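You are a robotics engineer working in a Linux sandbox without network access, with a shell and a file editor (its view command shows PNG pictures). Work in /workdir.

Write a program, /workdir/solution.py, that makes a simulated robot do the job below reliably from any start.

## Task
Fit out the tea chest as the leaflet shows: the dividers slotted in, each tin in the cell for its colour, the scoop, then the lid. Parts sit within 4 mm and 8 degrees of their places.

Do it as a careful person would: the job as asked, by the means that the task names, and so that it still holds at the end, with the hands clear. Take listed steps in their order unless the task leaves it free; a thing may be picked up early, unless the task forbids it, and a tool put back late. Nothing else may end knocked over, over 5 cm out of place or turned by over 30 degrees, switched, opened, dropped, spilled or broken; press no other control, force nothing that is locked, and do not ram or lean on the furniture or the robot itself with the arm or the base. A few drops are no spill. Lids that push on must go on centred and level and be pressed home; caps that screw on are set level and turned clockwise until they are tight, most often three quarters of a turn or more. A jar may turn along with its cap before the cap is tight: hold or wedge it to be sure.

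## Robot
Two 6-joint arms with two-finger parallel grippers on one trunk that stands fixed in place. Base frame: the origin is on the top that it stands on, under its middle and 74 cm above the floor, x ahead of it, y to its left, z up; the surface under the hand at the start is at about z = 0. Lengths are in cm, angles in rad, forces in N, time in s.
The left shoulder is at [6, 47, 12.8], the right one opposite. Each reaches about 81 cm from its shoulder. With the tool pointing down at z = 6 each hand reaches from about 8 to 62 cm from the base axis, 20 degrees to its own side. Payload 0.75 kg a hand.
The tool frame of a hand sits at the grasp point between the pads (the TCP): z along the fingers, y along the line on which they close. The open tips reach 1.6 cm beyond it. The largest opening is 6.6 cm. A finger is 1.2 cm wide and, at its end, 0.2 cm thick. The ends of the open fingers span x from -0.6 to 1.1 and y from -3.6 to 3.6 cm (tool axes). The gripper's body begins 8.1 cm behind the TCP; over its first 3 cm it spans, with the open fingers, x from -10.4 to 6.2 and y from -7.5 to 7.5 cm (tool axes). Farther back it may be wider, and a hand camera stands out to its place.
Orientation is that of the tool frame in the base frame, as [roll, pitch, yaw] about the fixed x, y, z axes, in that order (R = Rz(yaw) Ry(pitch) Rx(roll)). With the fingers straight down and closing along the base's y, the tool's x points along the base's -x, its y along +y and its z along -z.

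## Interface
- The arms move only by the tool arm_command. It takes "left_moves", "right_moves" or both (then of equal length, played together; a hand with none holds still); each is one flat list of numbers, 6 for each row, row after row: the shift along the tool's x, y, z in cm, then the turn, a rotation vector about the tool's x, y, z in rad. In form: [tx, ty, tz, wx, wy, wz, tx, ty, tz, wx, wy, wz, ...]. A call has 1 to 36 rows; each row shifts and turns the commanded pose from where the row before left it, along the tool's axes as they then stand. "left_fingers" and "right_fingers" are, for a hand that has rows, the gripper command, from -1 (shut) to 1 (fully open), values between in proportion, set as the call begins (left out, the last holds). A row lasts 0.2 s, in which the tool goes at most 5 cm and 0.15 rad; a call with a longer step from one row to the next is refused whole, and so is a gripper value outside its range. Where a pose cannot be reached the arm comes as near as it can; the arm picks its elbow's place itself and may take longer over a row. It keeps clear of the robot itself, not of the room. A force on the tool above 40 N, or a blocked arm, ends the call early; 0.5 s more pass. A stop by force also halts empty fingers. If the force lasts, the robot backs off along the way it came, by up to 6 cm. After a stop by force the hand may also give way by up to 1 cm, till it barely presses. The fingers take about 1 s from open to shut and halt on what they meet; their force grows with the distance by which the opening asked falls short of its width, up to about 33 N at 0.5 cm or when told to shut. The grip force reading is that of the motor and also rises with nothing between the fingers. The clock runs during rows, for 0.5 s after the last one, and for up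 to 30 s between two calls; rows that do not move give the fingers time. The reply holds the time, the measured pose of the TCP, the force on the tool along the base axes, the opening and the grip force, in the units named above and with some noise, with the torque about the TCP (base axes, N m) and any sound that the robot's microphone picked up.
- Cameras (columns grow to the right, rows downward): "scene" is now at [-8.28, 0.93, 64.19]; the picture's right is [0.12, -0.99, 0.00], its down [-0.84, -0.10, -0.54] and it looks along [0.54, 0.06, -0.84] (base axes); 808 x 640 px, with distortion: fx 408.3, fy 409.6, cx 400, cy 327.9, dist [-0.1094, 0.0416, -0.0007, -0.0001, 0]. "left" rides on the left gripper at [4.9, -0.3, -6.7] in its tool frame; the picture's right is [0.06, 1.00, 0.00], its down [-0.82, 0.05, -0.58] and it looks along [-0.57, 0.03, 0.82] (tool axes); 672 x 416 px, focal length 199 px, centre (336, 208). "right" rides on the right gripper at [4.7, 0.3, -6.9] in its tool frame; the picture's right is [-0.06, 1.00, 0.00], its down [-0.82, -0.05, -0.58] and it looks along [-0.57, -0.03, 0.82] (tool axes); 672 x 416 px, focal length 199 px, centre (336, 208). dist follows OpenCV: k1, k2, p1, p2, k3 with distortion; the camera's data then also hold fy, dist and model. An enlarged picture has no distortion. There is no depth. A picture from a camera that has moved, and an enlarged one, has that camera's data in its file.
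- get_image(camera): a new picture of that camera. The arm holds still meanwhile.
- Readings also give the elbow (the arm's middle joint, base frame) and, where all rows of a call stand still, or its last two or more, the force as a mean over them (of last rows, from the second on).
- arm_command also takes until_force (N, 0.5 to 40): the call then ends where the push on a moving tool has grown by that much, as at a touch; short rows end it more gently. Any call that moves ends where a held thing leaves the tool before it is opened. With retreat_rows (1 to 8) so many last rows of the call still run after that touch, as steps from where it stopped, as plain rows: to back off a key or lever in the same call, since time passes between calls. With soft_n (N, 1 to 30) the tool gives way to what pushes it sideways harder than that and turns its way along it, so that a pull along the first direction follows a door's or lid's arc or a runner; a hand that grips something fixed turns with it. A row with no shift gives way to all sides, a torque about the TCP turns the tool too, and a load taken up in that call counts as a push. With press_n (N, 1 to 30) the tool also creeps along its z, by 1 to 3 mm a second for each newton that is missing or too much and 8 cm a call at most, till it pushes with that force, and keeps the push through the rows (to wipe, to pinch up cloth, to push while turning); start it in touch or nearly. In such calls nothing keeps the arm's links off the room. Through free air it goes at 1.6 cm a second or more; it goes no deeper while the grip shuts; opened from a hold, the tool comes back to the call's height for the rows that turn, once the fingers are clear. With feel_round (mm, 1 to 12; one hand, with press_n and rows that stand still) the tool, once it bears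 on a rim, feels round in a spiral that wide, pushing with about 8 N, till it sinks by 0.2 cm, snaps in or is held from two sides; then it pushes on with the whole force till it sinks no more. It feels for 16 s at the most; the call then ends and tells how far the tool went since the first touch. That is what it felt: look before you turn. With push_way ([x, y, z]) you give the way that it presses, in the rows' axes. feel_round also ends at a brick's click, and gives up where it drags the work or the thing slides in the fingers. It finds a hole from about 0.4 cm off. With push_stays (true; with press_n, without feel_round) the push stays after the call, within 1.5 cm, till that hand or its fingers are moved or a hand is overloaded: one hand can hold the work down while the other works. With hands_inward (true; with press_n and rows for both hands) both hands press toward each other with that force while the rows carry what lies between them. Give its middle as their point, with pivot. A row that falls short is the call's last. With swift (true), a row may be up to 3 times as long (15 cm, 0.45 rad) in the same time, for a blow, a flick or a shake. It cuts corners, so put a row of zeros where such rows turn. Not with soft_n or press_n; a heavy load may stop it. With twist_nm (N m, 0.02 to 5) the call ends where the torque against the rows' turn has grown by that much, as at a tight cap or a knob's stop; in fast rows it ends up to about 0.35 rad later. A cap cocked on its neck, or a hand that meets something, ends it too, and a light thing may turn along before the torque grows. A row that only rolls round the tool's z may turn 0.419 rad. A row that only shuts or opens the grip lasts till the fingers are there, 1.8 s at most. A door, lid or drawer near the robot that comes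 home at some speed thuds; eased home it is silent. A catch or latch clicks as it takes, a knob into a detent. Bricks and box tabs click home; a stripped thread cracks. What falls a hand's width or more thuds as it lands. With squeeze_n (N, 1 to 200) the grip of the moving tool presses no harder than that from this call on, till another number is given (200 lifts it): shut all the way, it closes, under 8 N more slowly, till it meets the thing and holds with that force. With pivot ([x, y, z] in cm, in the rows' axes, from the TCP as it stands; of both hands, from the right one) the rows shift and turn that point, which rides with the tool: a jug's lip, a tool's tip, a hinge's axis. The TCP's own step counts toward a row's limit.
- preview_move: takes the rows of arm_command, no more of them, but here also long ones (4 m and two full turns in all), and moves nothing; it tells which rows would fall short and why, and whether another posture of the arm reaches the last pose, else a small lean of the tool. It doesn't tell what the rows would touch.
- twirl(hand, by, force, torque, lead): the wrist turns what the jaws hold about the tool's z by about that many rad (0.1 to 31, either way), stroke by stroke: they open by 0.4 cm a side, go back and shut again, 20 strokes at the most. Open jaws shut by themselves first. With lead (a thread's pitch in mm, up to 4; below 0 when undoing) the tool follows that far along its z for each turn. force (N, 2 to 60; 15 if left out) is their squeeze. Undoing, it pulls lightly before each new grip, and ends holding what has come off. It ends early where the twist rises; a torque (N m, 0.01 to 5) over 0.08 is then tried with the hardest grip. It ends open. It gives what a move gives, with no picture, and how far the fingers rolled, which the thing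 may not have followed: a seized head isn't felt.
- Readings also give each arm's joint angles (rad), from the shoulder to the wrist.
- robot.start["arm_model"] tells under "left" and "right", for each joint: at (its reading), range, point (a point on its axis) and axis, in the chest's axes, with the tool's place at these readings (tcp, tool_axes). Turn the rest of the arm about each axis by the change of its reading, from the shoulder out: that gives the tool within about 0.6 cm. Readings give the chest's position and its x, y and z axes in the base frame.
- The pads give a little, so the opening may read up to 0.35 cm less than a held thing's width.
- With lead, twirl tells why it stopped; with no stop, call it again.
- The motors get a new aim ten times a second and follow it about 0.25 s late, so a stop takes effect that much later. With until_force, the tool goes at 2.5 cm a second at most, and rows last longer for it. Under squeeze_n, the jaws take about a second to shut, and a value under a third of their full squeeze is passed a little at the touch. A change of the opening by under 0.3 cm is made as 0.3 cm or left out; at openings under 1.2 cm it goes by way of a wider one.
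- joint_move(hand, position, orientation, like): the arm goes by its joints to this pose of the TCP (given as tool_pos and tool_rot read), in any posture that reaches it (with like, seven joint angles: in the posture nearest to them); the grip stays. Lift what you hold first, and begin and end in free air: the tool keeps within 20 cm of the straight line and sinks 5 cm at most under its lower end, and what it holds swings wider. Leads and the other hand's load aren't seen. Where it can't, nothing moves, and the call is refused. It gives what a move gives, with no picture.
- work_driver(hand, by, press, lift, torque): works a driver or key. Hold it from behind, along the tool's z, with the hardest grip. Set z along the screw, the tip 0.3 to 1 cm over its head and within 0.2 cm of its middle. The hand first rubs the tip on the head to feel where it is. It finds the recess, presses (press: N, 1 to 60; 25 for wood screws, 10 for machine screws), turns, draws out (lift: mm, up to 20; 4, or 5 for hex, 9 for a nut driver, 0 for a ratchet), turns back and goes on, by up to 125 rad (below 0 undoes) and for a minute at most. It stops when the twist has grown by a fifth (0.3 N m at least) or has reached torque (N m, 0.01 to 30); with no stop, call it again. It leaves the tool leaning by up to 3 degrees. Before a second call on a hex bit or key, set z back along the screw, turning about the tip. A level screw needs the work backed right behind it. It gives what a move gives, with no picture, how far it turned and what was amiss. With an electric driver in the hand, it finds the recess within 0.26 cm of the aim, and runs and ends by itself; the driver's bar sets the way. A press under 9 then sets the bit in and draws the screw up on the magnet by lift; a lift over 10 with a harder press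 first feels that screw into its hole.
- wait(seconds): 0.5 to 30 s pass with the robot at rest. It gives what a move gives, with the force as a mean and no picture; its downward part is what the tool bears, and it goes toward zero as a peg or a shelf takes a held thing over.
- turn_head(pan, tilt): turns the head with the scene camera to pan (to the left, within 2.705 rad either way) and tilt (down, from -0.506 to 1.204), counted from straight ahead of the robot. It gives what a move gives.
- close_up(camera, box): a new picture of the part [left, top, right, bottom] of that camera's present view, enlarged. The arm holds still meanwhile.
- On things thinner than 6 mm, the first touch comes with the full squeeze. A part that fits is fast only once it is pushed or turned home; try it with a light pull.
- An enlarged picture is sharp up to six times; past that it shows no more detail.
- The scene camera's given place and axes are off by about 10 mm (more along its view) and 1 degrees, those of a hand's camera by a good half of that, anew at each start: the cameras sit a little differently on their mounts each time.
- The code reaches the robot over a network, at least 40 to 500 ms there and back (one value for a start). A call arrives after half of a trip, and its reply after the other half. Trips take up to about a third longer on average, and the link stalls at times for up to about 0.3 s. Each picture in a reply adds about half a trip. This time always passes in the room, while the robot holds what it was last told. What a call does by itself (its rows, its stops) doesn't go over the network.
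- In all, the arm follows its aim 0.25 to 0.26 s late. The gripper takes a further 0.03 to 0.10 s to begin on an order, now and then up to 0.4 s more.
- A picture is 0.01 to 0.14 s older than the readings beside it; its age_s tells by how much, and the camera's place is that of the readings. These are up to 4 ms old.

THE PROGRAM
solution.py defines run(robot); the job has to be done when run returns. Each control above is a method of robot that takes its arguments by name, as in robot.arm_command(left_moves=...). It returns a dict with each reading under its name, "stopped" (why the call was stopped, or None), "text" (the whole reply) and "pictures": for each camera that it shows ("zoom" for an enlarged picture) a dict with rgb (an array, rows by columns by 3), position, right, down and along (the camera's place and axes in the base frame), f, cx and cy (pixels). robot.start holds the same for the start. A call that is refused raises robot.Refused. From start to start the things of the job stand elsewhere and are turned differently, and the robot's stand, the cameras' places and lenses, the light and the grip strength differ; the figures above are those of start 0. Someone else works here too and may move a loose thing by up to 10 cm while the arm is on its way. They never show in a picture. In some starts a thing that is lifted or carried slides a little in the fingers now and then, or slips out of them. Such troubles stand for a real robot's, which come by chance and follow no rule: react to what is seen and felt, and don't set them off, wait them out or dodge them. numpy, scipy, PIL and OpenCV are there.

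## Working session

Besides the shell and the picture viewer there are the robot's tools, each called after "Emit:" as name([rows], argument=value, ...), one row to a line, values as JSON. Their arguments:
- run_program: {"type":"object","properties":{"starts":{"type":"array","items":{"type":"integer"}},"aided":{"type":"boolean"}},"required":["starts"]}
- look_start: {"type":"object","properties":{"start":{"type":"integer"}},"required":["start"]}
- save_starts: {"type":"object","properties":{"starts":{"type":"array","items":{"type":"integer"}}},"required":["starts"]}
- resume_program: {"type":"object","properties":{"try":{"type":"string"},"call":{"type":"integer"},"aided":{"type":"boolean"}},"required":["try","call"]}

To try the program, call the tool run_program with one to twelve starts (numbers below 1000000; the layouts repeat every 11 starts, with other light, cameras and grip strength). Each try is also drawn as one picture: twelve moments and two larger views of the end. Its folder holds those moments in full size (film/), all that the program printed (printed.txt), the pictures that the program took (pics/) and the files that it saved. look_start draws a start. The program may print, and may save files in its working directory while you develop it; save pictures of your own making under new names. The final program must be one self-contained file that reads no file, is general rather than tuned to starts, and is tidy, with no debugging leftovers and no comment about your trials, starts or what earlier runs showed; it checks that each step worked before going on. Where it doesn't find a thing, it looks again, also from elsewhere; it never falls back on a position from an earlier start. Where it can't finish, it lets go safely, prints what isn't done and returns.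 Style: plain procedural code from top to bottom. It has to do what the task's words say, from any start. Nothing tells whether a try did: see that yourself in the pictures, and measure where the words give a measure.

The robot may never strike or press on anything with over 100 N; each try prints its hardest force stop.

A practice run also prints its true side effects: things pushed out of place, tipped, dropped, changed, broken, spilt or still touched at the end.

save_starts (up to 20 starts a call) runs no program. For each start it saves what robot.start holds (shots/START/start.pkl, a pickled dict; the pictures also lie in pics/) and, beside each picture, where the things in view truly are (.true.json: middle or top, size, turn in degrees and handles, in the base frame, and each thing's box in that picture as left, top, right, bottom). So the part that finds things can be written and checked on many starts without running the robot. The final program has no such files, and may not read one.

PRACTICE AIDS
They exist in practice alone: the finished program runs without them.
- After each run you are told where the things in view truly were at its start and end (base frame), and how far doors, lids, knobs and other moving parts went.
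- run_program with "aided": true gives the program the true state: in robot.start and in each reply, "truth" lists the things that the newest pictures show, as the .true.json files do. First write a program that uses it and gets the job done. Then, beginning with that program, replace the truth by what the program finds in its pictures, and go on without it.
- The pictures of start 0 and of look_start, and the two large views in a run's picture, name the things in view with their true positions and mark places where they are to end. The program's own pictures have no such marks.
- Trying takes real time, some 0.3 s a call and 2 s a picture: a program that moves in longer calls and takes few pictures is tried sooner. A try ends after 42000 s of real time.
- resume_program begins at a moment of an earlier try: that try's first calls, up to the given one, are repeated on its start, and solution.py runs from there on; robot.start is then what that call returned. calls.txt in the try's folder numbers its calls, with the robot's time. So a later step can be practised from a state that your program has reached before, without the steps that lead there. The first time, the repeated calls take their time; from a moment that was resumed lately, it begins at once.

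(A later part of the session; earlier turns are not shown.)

Emit:
run_program(starts=[1,2,3,4,6,7,8,9,10,11,16], aided=true)

```text
start 1: the program ran to its end; ended at 12 s after 7 calls; force stops 0; side effects: none; picture: runs/010_start1/film.png
truly, at the start (base frame, cm): short divider middle [43.9, -25.1, 2.9], turned 5.0 degrees; short divider middle [44.2, -29.5, 2.9], turned 5.0 degrees; short divider middle [44.6, -33.9, 2.9], turned 5.0 degrees; short divider middle [44.9, -38.3, 2.9], turned 5.0 degrees; long divider middle [43.9, -4.4, 2.9], turned -84.0 degrees; black tea tin middle [22.5, 29.0, 3.1], turned 178.0 degrees; green tea tin middle [52.5, 17.2, 3.1], turned -175.0 degrees; red tea tin middle [32.5, 22.8, 3.1], turned 126.0 degrees; yellow tea tin middle [16.2, -6.9, 3.1], turned 7.0 degrees; blue tea tin middle [49.4, 26.1, 3.1], turned -155.0 degrees; white tea tin middle [31.6, 40.7, 3.1], turned 4.0 degrees; purple tea tin middle [18.7, 12.5, 3.1], turned 138.0 degrees; orange tea tin middle [41.4, 15.0, 3.1], turned 81.0 degrees; tea scoop middle [44.4, -19.0, 1.0], turned -90.0 degrees; chest lid middle [21.7, -31.4, 2.7], turned 168.0 degrees; tea chest middle [30.5, -5.0, 3.0], turned -90.0 degrees
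truly, at the end (base frame, cm): short divider middle [43.9, -25.1, 2.9], turned 5.0 degrees; short divider middle [44.2, -29.5, 2.9], turned 5.0 degrees; short divider middle [44.6, -33.9, 2.9], turned 5.0 degrees; short divider middle [44.9, -38.3, 2.9], turned 5.0 degrees; long divider middle [43.9, -4.4, 2.9], turned -84.0 degrees; black tea tin middle [22.5, 29.0, 3.1], turned 178.0 degrees; green tea tin middle [52.5, 17.2, 3.1], turned -175.0 degrees; red tea tin middle [32.5, 22.8, 3.1], turned 126.0 degrees; yellow tea tin middle [16.2, -6.9, 3.1], turned 7.0 degrees; blue tea tin middle [49.4, 26.1, 3.1], turned -155.0 degrees; white tea tin middle [31.6, 40.7, 3.1], turned 4.0 degrees; purple tea tin middle [18.7, 12.5, 3.1], turned 138.0 degrees; orange tea tin middle [41.4, 15.0, 3.1], turned 81.0 degrees; tea scoop middle [44.4, -19.0, 1.0], turned -90.0 degrees; chest lid middle [21.7, -31.4, 2.7], turned 168.0 degrees; divider stand middle [44.4, -31.7, 1.2], turned -85.0 degrees
[-0.12 -0.32  1.72 -0.    1.76 -0.12] [31.3  49.92 28.44]
[ 0.08 -0.32  1.72  0.    1.76  0.08] [ 31.19 -44.97  28.38]

start 2: the program ran to its end; ended at 11 s after 7 calls; force stops 0; side effects: none; picture: runs/010_start2/film.png
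truly, at the start (base frame, cm): short divider middle [43.9, -23.0, 2.9], turned 2.0 degrees; short divider middle [44.1, -27.4, 2.9], turned 2.0 degrees; short divider middle [44.3, -31.8, 2.9], turned 2.0 degrees; short divider middle [44.4, -36.2, 2.9], turned 2.0 degrees; long divider middle [40.7, 3.4, 2.9], turned -91.0 degrees; black tea tin middle [29.8, 28.9, 3.1], turned 162.0 degrees; green tea tin middle [9.2, 24.1, 3.1], turned 23.0 degrees; red tea tin middle [56.7, 31.1, 3.1], turned 34.0 degrees; yellow tea tin middle [30.0, 20.2, 3.1], turned -144.0 degrees; blue tea tin middle [16.3, 3.0, 3.1], turned -38.0 degrees; white tea tin middle [16.2, 14.8, 3.1], turned -43.0 degrees; purple tea tin middle [42.4, 27.9, 3.1], turned -16.0 degrees; orange tea tin middle [53.5, 41.2, 3.1], turned -69.0 degrees; tea scoop middle [43.9, -13.9, 1.0], turned -83.0 degrees; chest lid middle [24.1, -37.7, 2.7], turned 120.0 degrees; tea chest middle [30.5, 0.0, 3.0], turned -90.0 degrees
truly, at the end (base frame, cm): short divider middle [43.9, -23.0, 2.9], turned 2.0 degrees; short divider middle [44.1, -27.4, 2.9], turned 2.0 degrees; short divider middle [44.3, -31.8, 2.9], turned 2.0 degrees; short divider middle [44.4, -36.2, 2.9], turned 2.0 degrees; long divider middle [40.7, 3.4, 2.9], turned -91.0 degrees; black tea tin middle [29.8, 28.9, 3.1], turned 162.0 degrees; green tea tin middle [9.2, 24.1, 3.1], turned 23.0 degrees; red tea tin middle [56.7, 31.1, 3.1], turned 34.0 degrees; yellow tea tin middle [30.0, 20.2, 3.1], turned -144.0 degrees; blue tea tin middle [16.3, 3.0, 3.1], turned -38.0 degrees; white tea tin middle [16.2, 14.8, 3.1], turned -43.0 degrees; purple tea tin middle [42.4, 27.9, 3.1], turned -16.0 degrees; orange tea tin middle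 [53.5, 41.2, 3.1], turned -69.0 degrees; tea scoop middle [43.9, -13.9, 1.0], turned -83.0 degrees; chest lid middle [24.1, -37.7, 2.7], turned 120.0 degrees; divider stand middle [44.2, -29.6, 1.2], turned -88.0 degrees
[-0.12 -0.32  1.71 -0.    1.77 -0.12] [31.29 49.97 28.46]
[ 0.08 -0.33  1.73 -0.    1.76  0.07] [ 31.04 -45.05  28.13]

start 3: the program ran to its end; ended at 11 s after 7 calls; force stops 0; side effects: none; picture: runs/010_start3/film.png
truly, at the start (base frame, cm): short divider middle [47.9, -24.7, 2.9], turned -31.0 degrees; short divider middle [45.7, -28.5, 2.9], turned -31.0 degrees; short divider middle [43.4, -32.2, 2.9], turned -31.0 degrees; short divider middle [41.1, -36.0, 2.9], turned -31.0 degrees; long divider middle [44.3, -2.5, 2.9], turned -110.0 degrees; black tea tin middle [41.0, 33.8, 3.1], turned -142.0 degrees; green tea tin middle [20.3, 33.1, 3.1], turned -126.0 degrees; red tea tin middle [28.6, 36.2, 3.1], turned 77.0 degrees; yellow tea tin middle [10.1, 19.6, 3.1], turned 44.0 degrees; blue tea tin middle [24.6, 15.2, 3.1], turned -36.0 degrees; white tea tin middle [35.2, 23.4, 3.1], turned -37.0 degrees; purple tea tin middle [36.9, 14.9, 3.1], turned 13.0 degrees; orange tea tin middle [10.3, 7.4, 3.1], turned 148.0 degrees; tea scoop middle [16.6, -9.4, 1.0], turned -152.0 degrees; chest lid middle [24.9, -38.5, 2.7], turned -73.0 degrees; tea chest middle [30.5, -5.0, 3.0], turned -90.0 degrees
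truly, at the end (base frame, cm): short divider middle [47.9, -24.7, 2.9], turned -31.0 degrees; short divider middle [45.7, -28.5, 2.9], turned -31.0 degrees; short divider middle [43.4, -32.2, 2.9], turned -31.0 degrees; short divider middle [41.1, -36.0, 2.9], turned -31.0 degrees; long divider middle [44.3, -2.5, 2.9], turned -110.0 degrees; black tea tin middle [41.0, 33.8, 3.1], turned -142.0 degrees; green tea tin middle [20.3, 33.1, 3.1], turned -126.0 degrees; red tea tin middle [28.6, 36.2, 3.1], turned 77.0 degrees; yellow tea tin middle [10.1, 19.6, 3.1], turned 44.0 degrees; blue tea tin middle [24.6, 15.2, 3.1], turned -36.0 degrees; white tea tin middle [35.2, 23.4, 3.1], turned -37.0 degrees; purple tea tin middle [36.9, 14.9, 3.1], turned 13.0 degrees; orange tea tin middle [10.3, 7.4, 3.1], turned 148.0 degrees; tea scoop middle [16.6, -9.4, 1.0], turned -152.0 degrees; chest lid middle [24.9, -38.5, 2.7], turned -73.0 degrees; divider stand middle [44.5, -30.3, 1.2], turned -121.0 degrees
[-0.12 -0.32  1.72  0.    1.76 -0.12] [31.26 49.96 28.39]
[ 0.08 -0.32  1.72  0.    1.77  0.08] [ 31.16 -44.92  28.34]

start 4: the program ran to its end; ended at 12 s after 7 calls; force stops 0; side effects: none; picture: runs/010_start4/film.png
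truly, at the start (base frame, cm): short divider middle [44.5, -9.8, 2.9], turned 2.0 degrees; short divider middle [44.6, -14.2, 2.9], turned 2.0 degrees; short divider middle [44.8, -18.6, 2.9], turned 2.0 degrees; short divider middle [44.9, -23.0, 2.9], turned 2.0 degrees; long divider middle [45.2, 5.0, 2.9], turned -103.0 degrees; black tea tin middle [45.8, 48.1, 3.1], turned 53.0 degrees; green tea tin middle [42.2, 33.8, 3.1], turned 172.0 degrees; red tea tin middle [20.1, 29.6, 3.1], turned -162.0 degrees; yellow tea tin middle [10.5, 15.9, 3.1], turned -111.0 degrees; blue tea tin middle [25.3, 42.3, 3.1], turned -167.0 degrees; white tea tin middle [56.2, 40.6, 3.1], turned -136.0 degrees; purple tea tin middle [36.2, 56.2, 3.1], turned 127.0 degrees; orange tea tin middle [32.7, 34.3, 3.1], turned 109.0 degrees; tea scoop middle [43.9, -36.0, 1.0], turned -139.0 degrees; chest lid middle [26.2, -20.6, 2.7], turned -108.0 degrees; tea chest middle [30.5, 10.0, 3.0], turned -90.0 degrees
truly, at the end (base frame, cm): short divider middle [44.5, -9.8, 2.9], turned 2.0 degrees; short divider middle [44.6, -14.2, 2.9], turned 2.0 degrees; short divider middle [44.8, -18.6, 2.9], turned 2.0 degrees; short divider middle [44.9, -23.0, 2.9], turned 2.0 degrees; long divider middle [45.2, 5.0, 2.9], turned -103.0 degrees; black tea tin middle [45.8, 48.1, 3.1], turned 53.0 degrees; green tea tin middle [42.2, 33.8, 3.1], turned 172.0 degrees; red tea tin middle [20.1, 29.6, 3.1], turned -162.0 degrees; yellow tea tin middle [10.5, 15.9, 3.1], turned -111.0 degrees; blue tea tin middle [25.3, 42.3, 3.1], turned -167.0 degrees; white tea tin middle [56.2, 40.6, 3.1], turned -136.0 degrees; purple tea tin middle [36.2, 56.2, 3.1], turned 127.0 degrees; orange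 tea tin middle [32.7, 34.3, 3.1], turned 109.0 degrees; tea scoop middle [43.9, -36.0, 1.0], turned -139.0 degrees; chest lid middle [26.2, -20.6, 2.7], turned -108.0 degrees; lid middle [66.0, 62.0, 10.0], turned -78.0 degrees
[-0.11 -0.32  1.72  0.    1.76 -0.11] [31.21 49.73 28.49]
[ 0.08 -0.32  1.72  0.    1.76  0.07] [ 31.36 -44.95  28.36]

start 6: the program ran to its end; ended at 11 s after 7 calls; force stops 0; side effects: none; picture: runs/010_start6/film.png
truly, at the start (base frame, cm): short divider middle [43.7, -23.5, 2.9], turned 7.0 degrees; short divider middle [44.2, -27.9, 2.9], turned 7.0 degrees; short divider middle [44.7, -32.3, 2.9], turned 7.0 degrees; short divider middle [45.2, -36.7, 2.9], turned 7.0 degrees; long divider middle [46.0, 1.6, 2.9], turned -83.0 degrees; black tea tin middle [30.7, 35.8, 3.1], turned -98.0 degrees; green tea tin middle [20.3, 36.4, 3.1], turned -31.0 degrees; red tea tin middle [32.2, 25.3, 3.1], turned 126.0 degrees; yellow tea tin middle [58.5, 21.6, 3.1], turned 169.0 degrees; blue tea tin middle [43.4, 27.0, 3.1], turned 85.0 degrees; white tea tin middle [45.8, 19.0, 3.1], turned -131.0 degrees; purple tea tin middle [18.0, 8.8, 3.1], turned -180.0 degrees; orange tea tin middle [41.3, 45.5, 3.1], turned -65.0 degrees; tea scoop middle [45.2, -14.1, 1.0], turned -82.0 degrees; chest lid middle [22.6, -24.4, 2.7], turned 1.0 degrees; tea chest middle [30.5, 0.0, 3.0], turned -90.0 degrees
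truly, at the end (base frame, cm): short divider middle [43.7, -23.5, 2.9], turned 7.0 degrees; short divider middle [44.2, -27.9, 2.9], turned 7.0 degrees; short divider middle [44.7, -32.3, 2.9], turned 7.0 degrees; short divider middle [45.2, -36.7, 2.9], turned 7.0 degrees; long divider middle [46.0, 1.6, 2.9], turned -83.0 degrees; black tea tin middle [30.7, 35.8, 3.1], turned -98.0 degrees; green tea tin middle [20.3, 36.4, 3.1], turned -31.0 degrees; red tea tin middle [32.2, 25.3, 3.1], turned 126.0 degrees; yellow tea tin middle [58.5, 21.6, 3.1], turned 169.0 degrees; blue tea tin middle [43.4, 27.0, 3.1], turned 85.0 degrees; white tea tin middle [45.8, 19.0, 3.1], turned -131.0 degrees; purple tea tin middle [18.0, 8.8, 3.1], turned -180.0 degrees; orange tea tin middle [41.3, 45.5, 3.1], turned -65.0 degrees; tea scoop middle [45.2, -14.1, 1.0], turned -82.0 degrees; chest lid middle [22.6, -24.4, 2.7], turned 1.0 degrees; divider stand middle [44.5, -30.1, 1.2], turned -83.0 degrees
[-0.12 -0.32  1.71 -0.    1.77 -0.12] [31.22 50.1  28.46]
[ 0.08 -0.32  1.72 -0.    1.76  0.07] [ 31.28 -45.01  28.35]

start 7: the program ran to its end; ended at 12 s after 7 calls; force stops 0; side effects: none; picture: runs/010_start7/film.png
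truly, at the start (base frame, cm): short divider middle [45.4, -19.9, 2.9], turned -7.0 degrees; short divider middle [44.9, -24.2, 2.9], turned -7.0 degrees; short divider middle [44.3, -28.6, 2.9], turned -7.0 degrees; short divider middle [43.7, -32.9, 2.9], turned -7.0 degrees; long divider middle [46.4, 0.9, 2.9], turned -79.0 degrees; black tea tin middle [50.6, 31.5, 3.1], turned -126.0 degrees; green tea tin middle [13.2, 30.6, 3.1], turned 23.0 degrees; red tea tin middle [32.7, 21.6, 3.1], turned 5.0 degrees; yellow tea tin middle [17.0, -2.8, 3.1], turned 126.0 degrees; blue tea tin middle [38.9, 32.7, 3.1], turned 141.0 degrees; white tea tin middle [6.6, 10.7, 3.1], turned 36.0 degrees; purple tea tin middle [26.1, 23.2, 3.1], turned 170.0 degrees; orange tea tin middle [40.9, 43.9, 3.1], turned 119.0 degrees; tea scoop middle [44.4, -14.0, 1.0], turned -90.0 degrees; chest lid middle [25.7, -34.9, 2.7], turned -67.0 degrees; tea chest middle [30.5, 0.0, 3.0], turned -90.0 degrees
truly, at the end (base frame, cm): short divider middle [45.4, -19.9, 2.9], turned -7.0 degrees; short divider middle [44.9, -24.2, 2.9], turned -7.0 degrees; short divider middle [44.3, -28.6, 2.9], turned -7.0 degrees; short divider middle [43.7, -32.9, 2.9], turned -7.0 degrees; long divider middle [46.4, 0.9, 2.9], turned -79.0 degrees; black tea tin middle [50.6, 31.5, 3.1], turned -126.0 degrees; green tea tin middle [13.2, 30.6, 3.1], turned 23.0 degrees; red tea tin middle [32.7, 21.6, 3.1], turned 5.0 degrees; yellow tea tin middle [17.0, -2.8, 3.1], turned 126.0 degrees; blue tea tin middle [38.9, 32.7, 3.1], turned 141.0 degrees; white tea tin middle [6.6, 10.7, 3.1], turned 36.0 degrees; purple tea tin middle [26.1, 23.2, 3.1], turned 170.0 degrees; orange tea tin middle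 [40.9, 43.9, 3.1], turned 119.0 degrees; tea scoop middle [44.4, -14.0, 1.0], turned -90.0 degrees; chest lid middle [25.7, -34.9, 2.7], turned -67.0 degrees; divider stand middle [44.6, -26.4, 1.2], turned -97.0 degrees
[-0.12 -0.32  1.72 -0.    1.76 -0.12] [31.23 49.96 28.38]
[ 0.08 -0.33  1.72 -0.    1.76  0.08] [ 31.27 -44.96  28.34]

start 8: the program ran to its end; ended at 13 s after 7 calls; force stops 0; side effects: none; picture: runs/010_start8/film.png
truly, at the start (base frame, cm): short divider middle [42.5, -28.9, 2.9], turned -14.0 degrees; short divider middle [41.4, -33.2, 2.9], turned -14.0 degrees; short divider middle [40.4, -37.5, 2.9], turned -14.0 degrees; short divider middle [39.4, -41.7, 2.9], turned -14.0 degrees; long divider middle [42.4, -2.2, 2.9], turned -98.0 degrees; black tea tin middle [48.7, 24.3, 3.1], turned 62.0 degrees; green tea tin middle [26.5, 41.5, 3.1], turned -97.0 degrees; red tea tin middle [11.0, 7.0, 3.1], turned -66.0 degrees; yellow tea tin middle [35.5, 17.3, 3.1], turned 39.0 degrees; blue tea tin middle [6.2, 28.4, 3.1], turned -76.0 degrees; white tea tin middle [37.0, 27.9, 3.1], turned 166.0 degrees; purple tea tin middle [23.0, 19.2, 3.1], turned 75.0 degrees; orange tea tin middle [10.0, 21.1, 3.1], turned -175.0 degrees; tea scoop middle [38.0, -19.6, 1.0], turned -107.0 degrees; chest lid middle [17.9, -27.7, 2.7], turned -1.0 degrees; tea chest middle [25.5, -5.0, 3.0], turned -90.0 degrees
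truly, at the end (base frame, cm): short divider middle [42.5, -28.9, 2.9], turned -14.0 degrees; short divider middle [41.4, -33.2, 2.9], turned -14.0 degrees; short divider middle [40.4, -37.5, 2.9], turned -14.0 degrees; short divider middle [39.4, -41.7, 2.9], turned -14.0 degrees; long divider middle [42.4, -2.2, 2.9], turned -98.0 degrees; black tea tin middle [48.7, 24.3, 3.1], turned 62.0 degrees; green tea tin middle [26.5, 41.5, 3.1], turned -97.0 degrees; red tea tin middle [11.0, 7.0, 3.1], turned -66.0 degrees; yellow tea tin middle [35.5, 17.3, 3.1], turned 39.0 degrees; blue tea tin middle [6.2, 28.4, 3.1], turned -76.0 degrees; white tea tin middle [37.0, 27.9, 3.1], turned 166.0 degrees; purple tea tin middle [23.0, 19.2, 3.1], turned 75.0 degrees; orange tea tin middle [10.0, 21.1, 3.1], turned -175.0 degrees; tea scoop middle [38.0, -19.6, 1.0], turned -107.0 degrees; chest lid middle [17.9, -27.7, 2.7], turned -1.0 degrees; divider stand middle [40.9, -35.3, 1.2], turned -104.0 degrees
[-0.11 -0.32  1.72 -0.    1.77 -0.12] [31.1  49.91 28.47]
[ 0.08 -0.32  1.72 -0.    1.76  0.07] [ 31.26 -45.05  28.37]

start 9: the program ran to its end; ended at 11 s after 7 calls; force stops 0; side effects: none; picture: runs/010_start9/film.png
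truly, at the start (base frame, cm): short divider middle [41.6, -22.6, 2.9], turned -1.0 degrees; short divider middle [41.5, -27.0, 2.9], turned -1.0 degrees; short divider middle [41.4, -31.4, 2.9], turned -1.0 degrees; short divider middle [41.4, -35.8, 2.9], turned -1.0 degrees; long divider middle [46.5, 2.8, 2.9], turned -65.0 degrees; black tea tin middle [35.2, 39.9, 3.1], turned 53.0 degrees; green tea tin middle [20.3, 26.2, 3.1], turned -113.0 degrees; red tea tin middle [42.8, 29.9, 3.1], turned -86.0 degrees; yellow tea tin middle [31.0, 31.7, 3.1], turned 136.0 degrees; blue tea tin middle [48.5, 17.3, 3.1], turned -178.0 degrees; white tea tin middle [50.9, 25.1, 3.1], turned 23.0 degrees; purple tea tin middle [27.3, 47.8, 3.1], turned -48.0 degrees; orange tea tin middle [11.1, 31.4, 3.1], turned 126.0 degrees; tea scoop middle [45.8, -14.8, 1.0], turned -95.0 degrees; chest lid middle [17.7, -25.1, 2.7], turned 170.0 degrees; tea chest middle [30.5, 0.0, 3.0], turned -90.0 degrees
truly, at the end (base frame, cm): short divider middle [41.6, -22.6, 2.9], turned -1.0 degrees; short divider middle [41.5, -27.0, 2.9], turned -1.0 degrees; short divider middle [41.4, -31.4, 2.9], turned -1.0 degrees; short divider middle [41.4, -35.8, 2.9], turned -1.0 degrees; long divider middle [46.5, 2.8, 2.9], turned -65.0 degrees; black tea tin middle [35.2, 39.9, 3.1], turned 53.0 degrees; green tea tin middle [20.3, 26.2, 3.1], turned -113.0 degrees; red tea tin middle [42.8, 29.9, 3.1], turned -86.0 degrees; yellow tea tin middle [31.0, 31.7, 3.1], turned 136.0 degrees; blue tea tin middle [48.5, 17.3, 3.1], turned -178.0 degrees; white tea tin middle [50.9, 25.1, 3.1], turned 23.0 degrees; purple tea tin middle [27.3, 47.8, 3.1], turned -48.0 degrees; orange tea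 tin middle [11.1, 31.4, 3.1], turned 126.0 degrees; tea scoop middle [45.8, -14.8, 1.0], turned -95.0 degrees; chest lid middle [17.7, -25.1, 2.7], turned 170.0 degrees; divider stand middle [41.5, -29.2, 1.2], turned -91.0 degrees
[-0.11 -0.32  1.72 -0.    1.76 -0.12] [31.2  49.91 28.27]
[ 0.08 -0.32  1.71 -0.    1.77  0.08] [ 31.39 -45.03  28.49]

start 10: the program ran to its end; ended at 11 s after 7 calls; force stops 0; side effects: none; picture: runs/010_start10/film.png
truly, at the start (base frame, cm): short divider middle [44.0, -25.2, 2.9], turned -19.0 degrees; short divider middle [42.5, -29.4, 2.9], turned -19.0 degrees; short divider middle [41.1, -33.5, 2.9], turned -19.0 degrees; short divider middle [39.7, -37.7, 2.9], turned -19.0 degrees; long divider middle [46.0, 5.8, 2.9], turned -99.0 degrees; black tea tin middle [27.0, 21.1, 3.1], turned 26.0 degrees; green tea tin middle [23.1, 44.0, 3.1], turned -73.0 degrees; red tea tin middle [11.9, 4.3, 3.1], turned -117.0 degrees; yellow tea tin middle [40.3, 23.6, 3.1], turned -58.0 degrees; blue tea tin middle [50.5, 29.8, 3.1], turned -85.0 degrees; white tea tin middle [20.7, 32.8, 3.1], turned 88.0 degrees; purple tea tin middle [58.9, 30.1, 3.1], turned -150.0 degrees; orange tea tin middle [37.8, 40.3, 3.1], turned -60.0 degrees; tea scoop middle [45.4, -10.8, 1.0], turned -93.0 degrees; chest lid middle [18.7, -27.1, 2.7], turned 0.0 degrees; tea chest middle [30.5, 0.0, 3.0], turned -90.0 degrees
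truly, at the end (base frame, cm): short divider middle [44.0, -25.2, 2.9], turned -19.0 degrees; short divider middle [42.5, -29.4, 2.9], turned -19.0 degrees; short divider middle [41.1, -33.5, 2.9], turned -19.0 degrees; short divider middle [39.7, -37.7, 2.9], turned -19.0 degrees; long divider middle [46.0, 5.8, 2.9], turned -99.0 degrees; black tea tin middle [27.0, 21.1, 3.1], turned 26.0 degrees; green tea tin middle [23.1, 44.0, 3.1], turned -73.0 degrees; red tea tin middle [11.9, 4.3, 3.1], turned -117.0 degrees; yellow tea tin middle [40.3, 23.6, 3.1], turned -58.0 degrees; blue tea tin middle [50.5, 29.8, 3.1], turned -85.0 degrees; white tea tin middle [20.7, 32.8, 3.1], turned 88.0 degrees; purple tea tin middle [58.9, 30.1, 3.1], turned -150.0 degrees; orange tea tin middle [37.8, 40.3, 3.1], turned -60.0 degrees; tea scoop middle [45.4, -10.8, 1.0], turned -93.0 degrees; chest lid middle [18.7, -27.1, 2.7], turned 0.0 degrees; divider stand middle [41.8, -31.5, 1.2], turned -109.0 degrees
[-0.12 -0.32  1.72 -0.    1.77 -0.12] [31.16 49.94 28.37]
[ 0.08 -0.32  1.72  0.    1.76  0.07] [ 31.26 -45.02  28.36]

start 11: the program ran to its end; ended at 7 s after 7 calls; force stops 0; side effects: none; picture: runs/010_start11/film.png
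truly, at the start (base frame, cm): short divider middle [43.8, -10.9, 2.9], turned 2.0 degrees; short divider middle [43.9, -15.3, 2.9], turned 2.0 degrees; short divider middle [44.0, -19.7, 2.9], turned 2.0 degrees; short divider middle [44.1, -24.1, 2.9], turned 2.0 degrees; long divider middle [45.6, 12.5, 2.9], turned -79.0 degrees; black tea tin middle [36.9, 61.3, 3.1], turned -42.0 degrees; green tea tin middle [42.4, 38.8, 3.1], turned -24.0 degrees; red tea tin middle [43.7, 30.9, 3.1], turned 131.0 degrees; yellow tea tin middle [12.9, 28.2, 3.1], turned -177.0 degrees; blue tea tin middle [29.7, 34.0, 3.1], turned 61.0 degrees; white tea tin middle [54.8, 40.9, 3.1], turned -14.0 degrees; purple tea tin middle [39.2, 50.1, 3.1], turned -91.0 degrees; orange tea tin middle [29.4, 50.2, 3.1], turned 143.0 degrees; tea scoop middle [45.3, -4.8, 1.0], turned -103.0 degrees; chest lid middle [20.5, -22.6, 2.7], turned -122.0 degrees; divider stand middle [44.0, -17.5, 1.2], turned -88.0 degrees
truly, at the end (base frame, cm): short divider middle [43.8, -10.9, 2.9], turned 2.0 degrees; short divider middle [43.9, -15.3, 2.9], turned 2.0 degrees; short divider middle [44.0, -19.7, 2.9], turned 2.0 degrees; short divider middle [44.1, -24.1, 2.9], turned 2.0 degrees; long divider middle [45.6, 12.5, 2.9], turned -79.0 degrees; black tea tin middle [36.9, 61.3, 3.1], turned -42.0 degrees; green tea tin middle [42.4, 38.8, 3.1], turned -24.0 degrees; red tea tin middle [43.7, 30.9, 3.1], turned 131.0 degrees; yellow tea tin middle [12.9, 28.2, 3.1], turned -177.0 degrees; blue tea tin middle [29.7, 34.0, 3.1], turned 61.0 degrees; white tea tin middle [54.8, 40.9, 3.1], turned -14.0 degrees; purple tea tin middle [39.2, 50.1, 3.1], turned -91.0 degrees; orange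 tea tin middle [29.4, 50.2, 3.1], turned 143.0 degrees; tea scoop middle [45.3, -4.8, 1.0], turned -103.0 degrees; chest lid middle [20.5, -22.6, 2.7], turned -122.0 degrees; divider stand middle [44.0, -17.5, 1.2], turned -88.0 degrees
[-0.12 -0.33  1.72 -0.    1.77 -0.12] [31.04 50.03 28.37]
[ 0.08 -0.32  1.72 -0.    1.76  0.08] [ 31.23 -44.97  28.29]

start 16: the program ran to its end; ended at 11 s after 7 calls; force stops 0; side effects: none; picture: runs/010_start16/film.png
truly, at the start (base frame, cm): short divider middle [41.4, -13.3, 2.9], turned 22.0 degrees; short divider middle [43.0, -17.4, 2.9], turned 22.0 degrees; short divider middle [44.7, -21.5, 2.9], turned 22.0 degrees; short divider middle [46.3, -25.5, 2.9], turned 22.0 degrees; long divider middle [44.5, 12.1, 2.9], turned -102.0 degrees; black tea tin middle [28.9, 51.0, 3.1], turned 69.0 degrees; green tea tin middle [52.2, 41.2, 3.1], turned 28.0 degrees; red tea tin middle [45.9, 29.5, 3.1], turned 122.0 degrees; yellow tea tin middle [38.2, 29.8, 3.1], turned -77.0 degrees; blue tea tin middle [11.2, 15.7, 3.1], turned -139.0 degrees; white tea tin middle [29.3, 35.9, 3.1], turned -55.0 degrees; purple tea tin middle [21.2, 50.0, 3.1], turned -98.0 degrees; orange tea tin middle [44.3, 41.7, 3.1], turned 83.0 degrees; tea scoop middle [43.6, -3.2, 1.0], turned -93.0 degrees; chest lid middle [19.7, -22.3, 2.7], turned 81.0 degrees; tea chest middle [30.5, 10.0, 3.0], turned -90.0 degrees
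truly, at the end (base frame, cm): short divider middle [41.4, -13.3, 2.9], turned 22.0 degrees; short divider middle [43.0, -17.4, 2.9], turned 22.0 degrees; short divider middle [44.7, -21.5, 2.9], turned 22.0 degrees; short divider middle [46.3, -25.5, 2.9], turned 22.0 degrees; long divider middle [44.5, 12.1, 2.9], turned -102.0 degrees; black tea tin middle [28.9, 51.0, 3.1], turned 69.0 degrees; green tea tin middle [52.2, 41.2, 3.1], turned 28.0 degrees; red tea tin middle [45.9, 29.5, 3.1], turned 122.0 degrees; yellow tea tin middle [38.2, 29.8, 3.1], turned -77.0 degrees; blue tea tin middle [11.2, 15.7, 3.1], turned -139.0 degrees; white tea tin middle [29.3, 35.9, 3.1], turned -55.0 degrees; purple tea tin middle [21.2, 50.0, 3.1], turned -98.0 degrees; orange tea tin middle [44.3, 41.7, 3.1], turned 83.0 degrees; tea scoop middle [43.6, -3.2, 1.0], turned -93.0 degrees; chest lid middle [19.7, -22.3, 2.7], turned 81.0 degrees; divider stand middle [43.9, -19.4, 1.2], turned -68.0 degrees
[-0.12 -0.32  1.71 -0.    1.77 -0.12] [31.22 49.96 28.45]
[ 0.08 -0.32  1.72 -0.    1.76  0.08] [ 31.34 -44.97  28.38]
```

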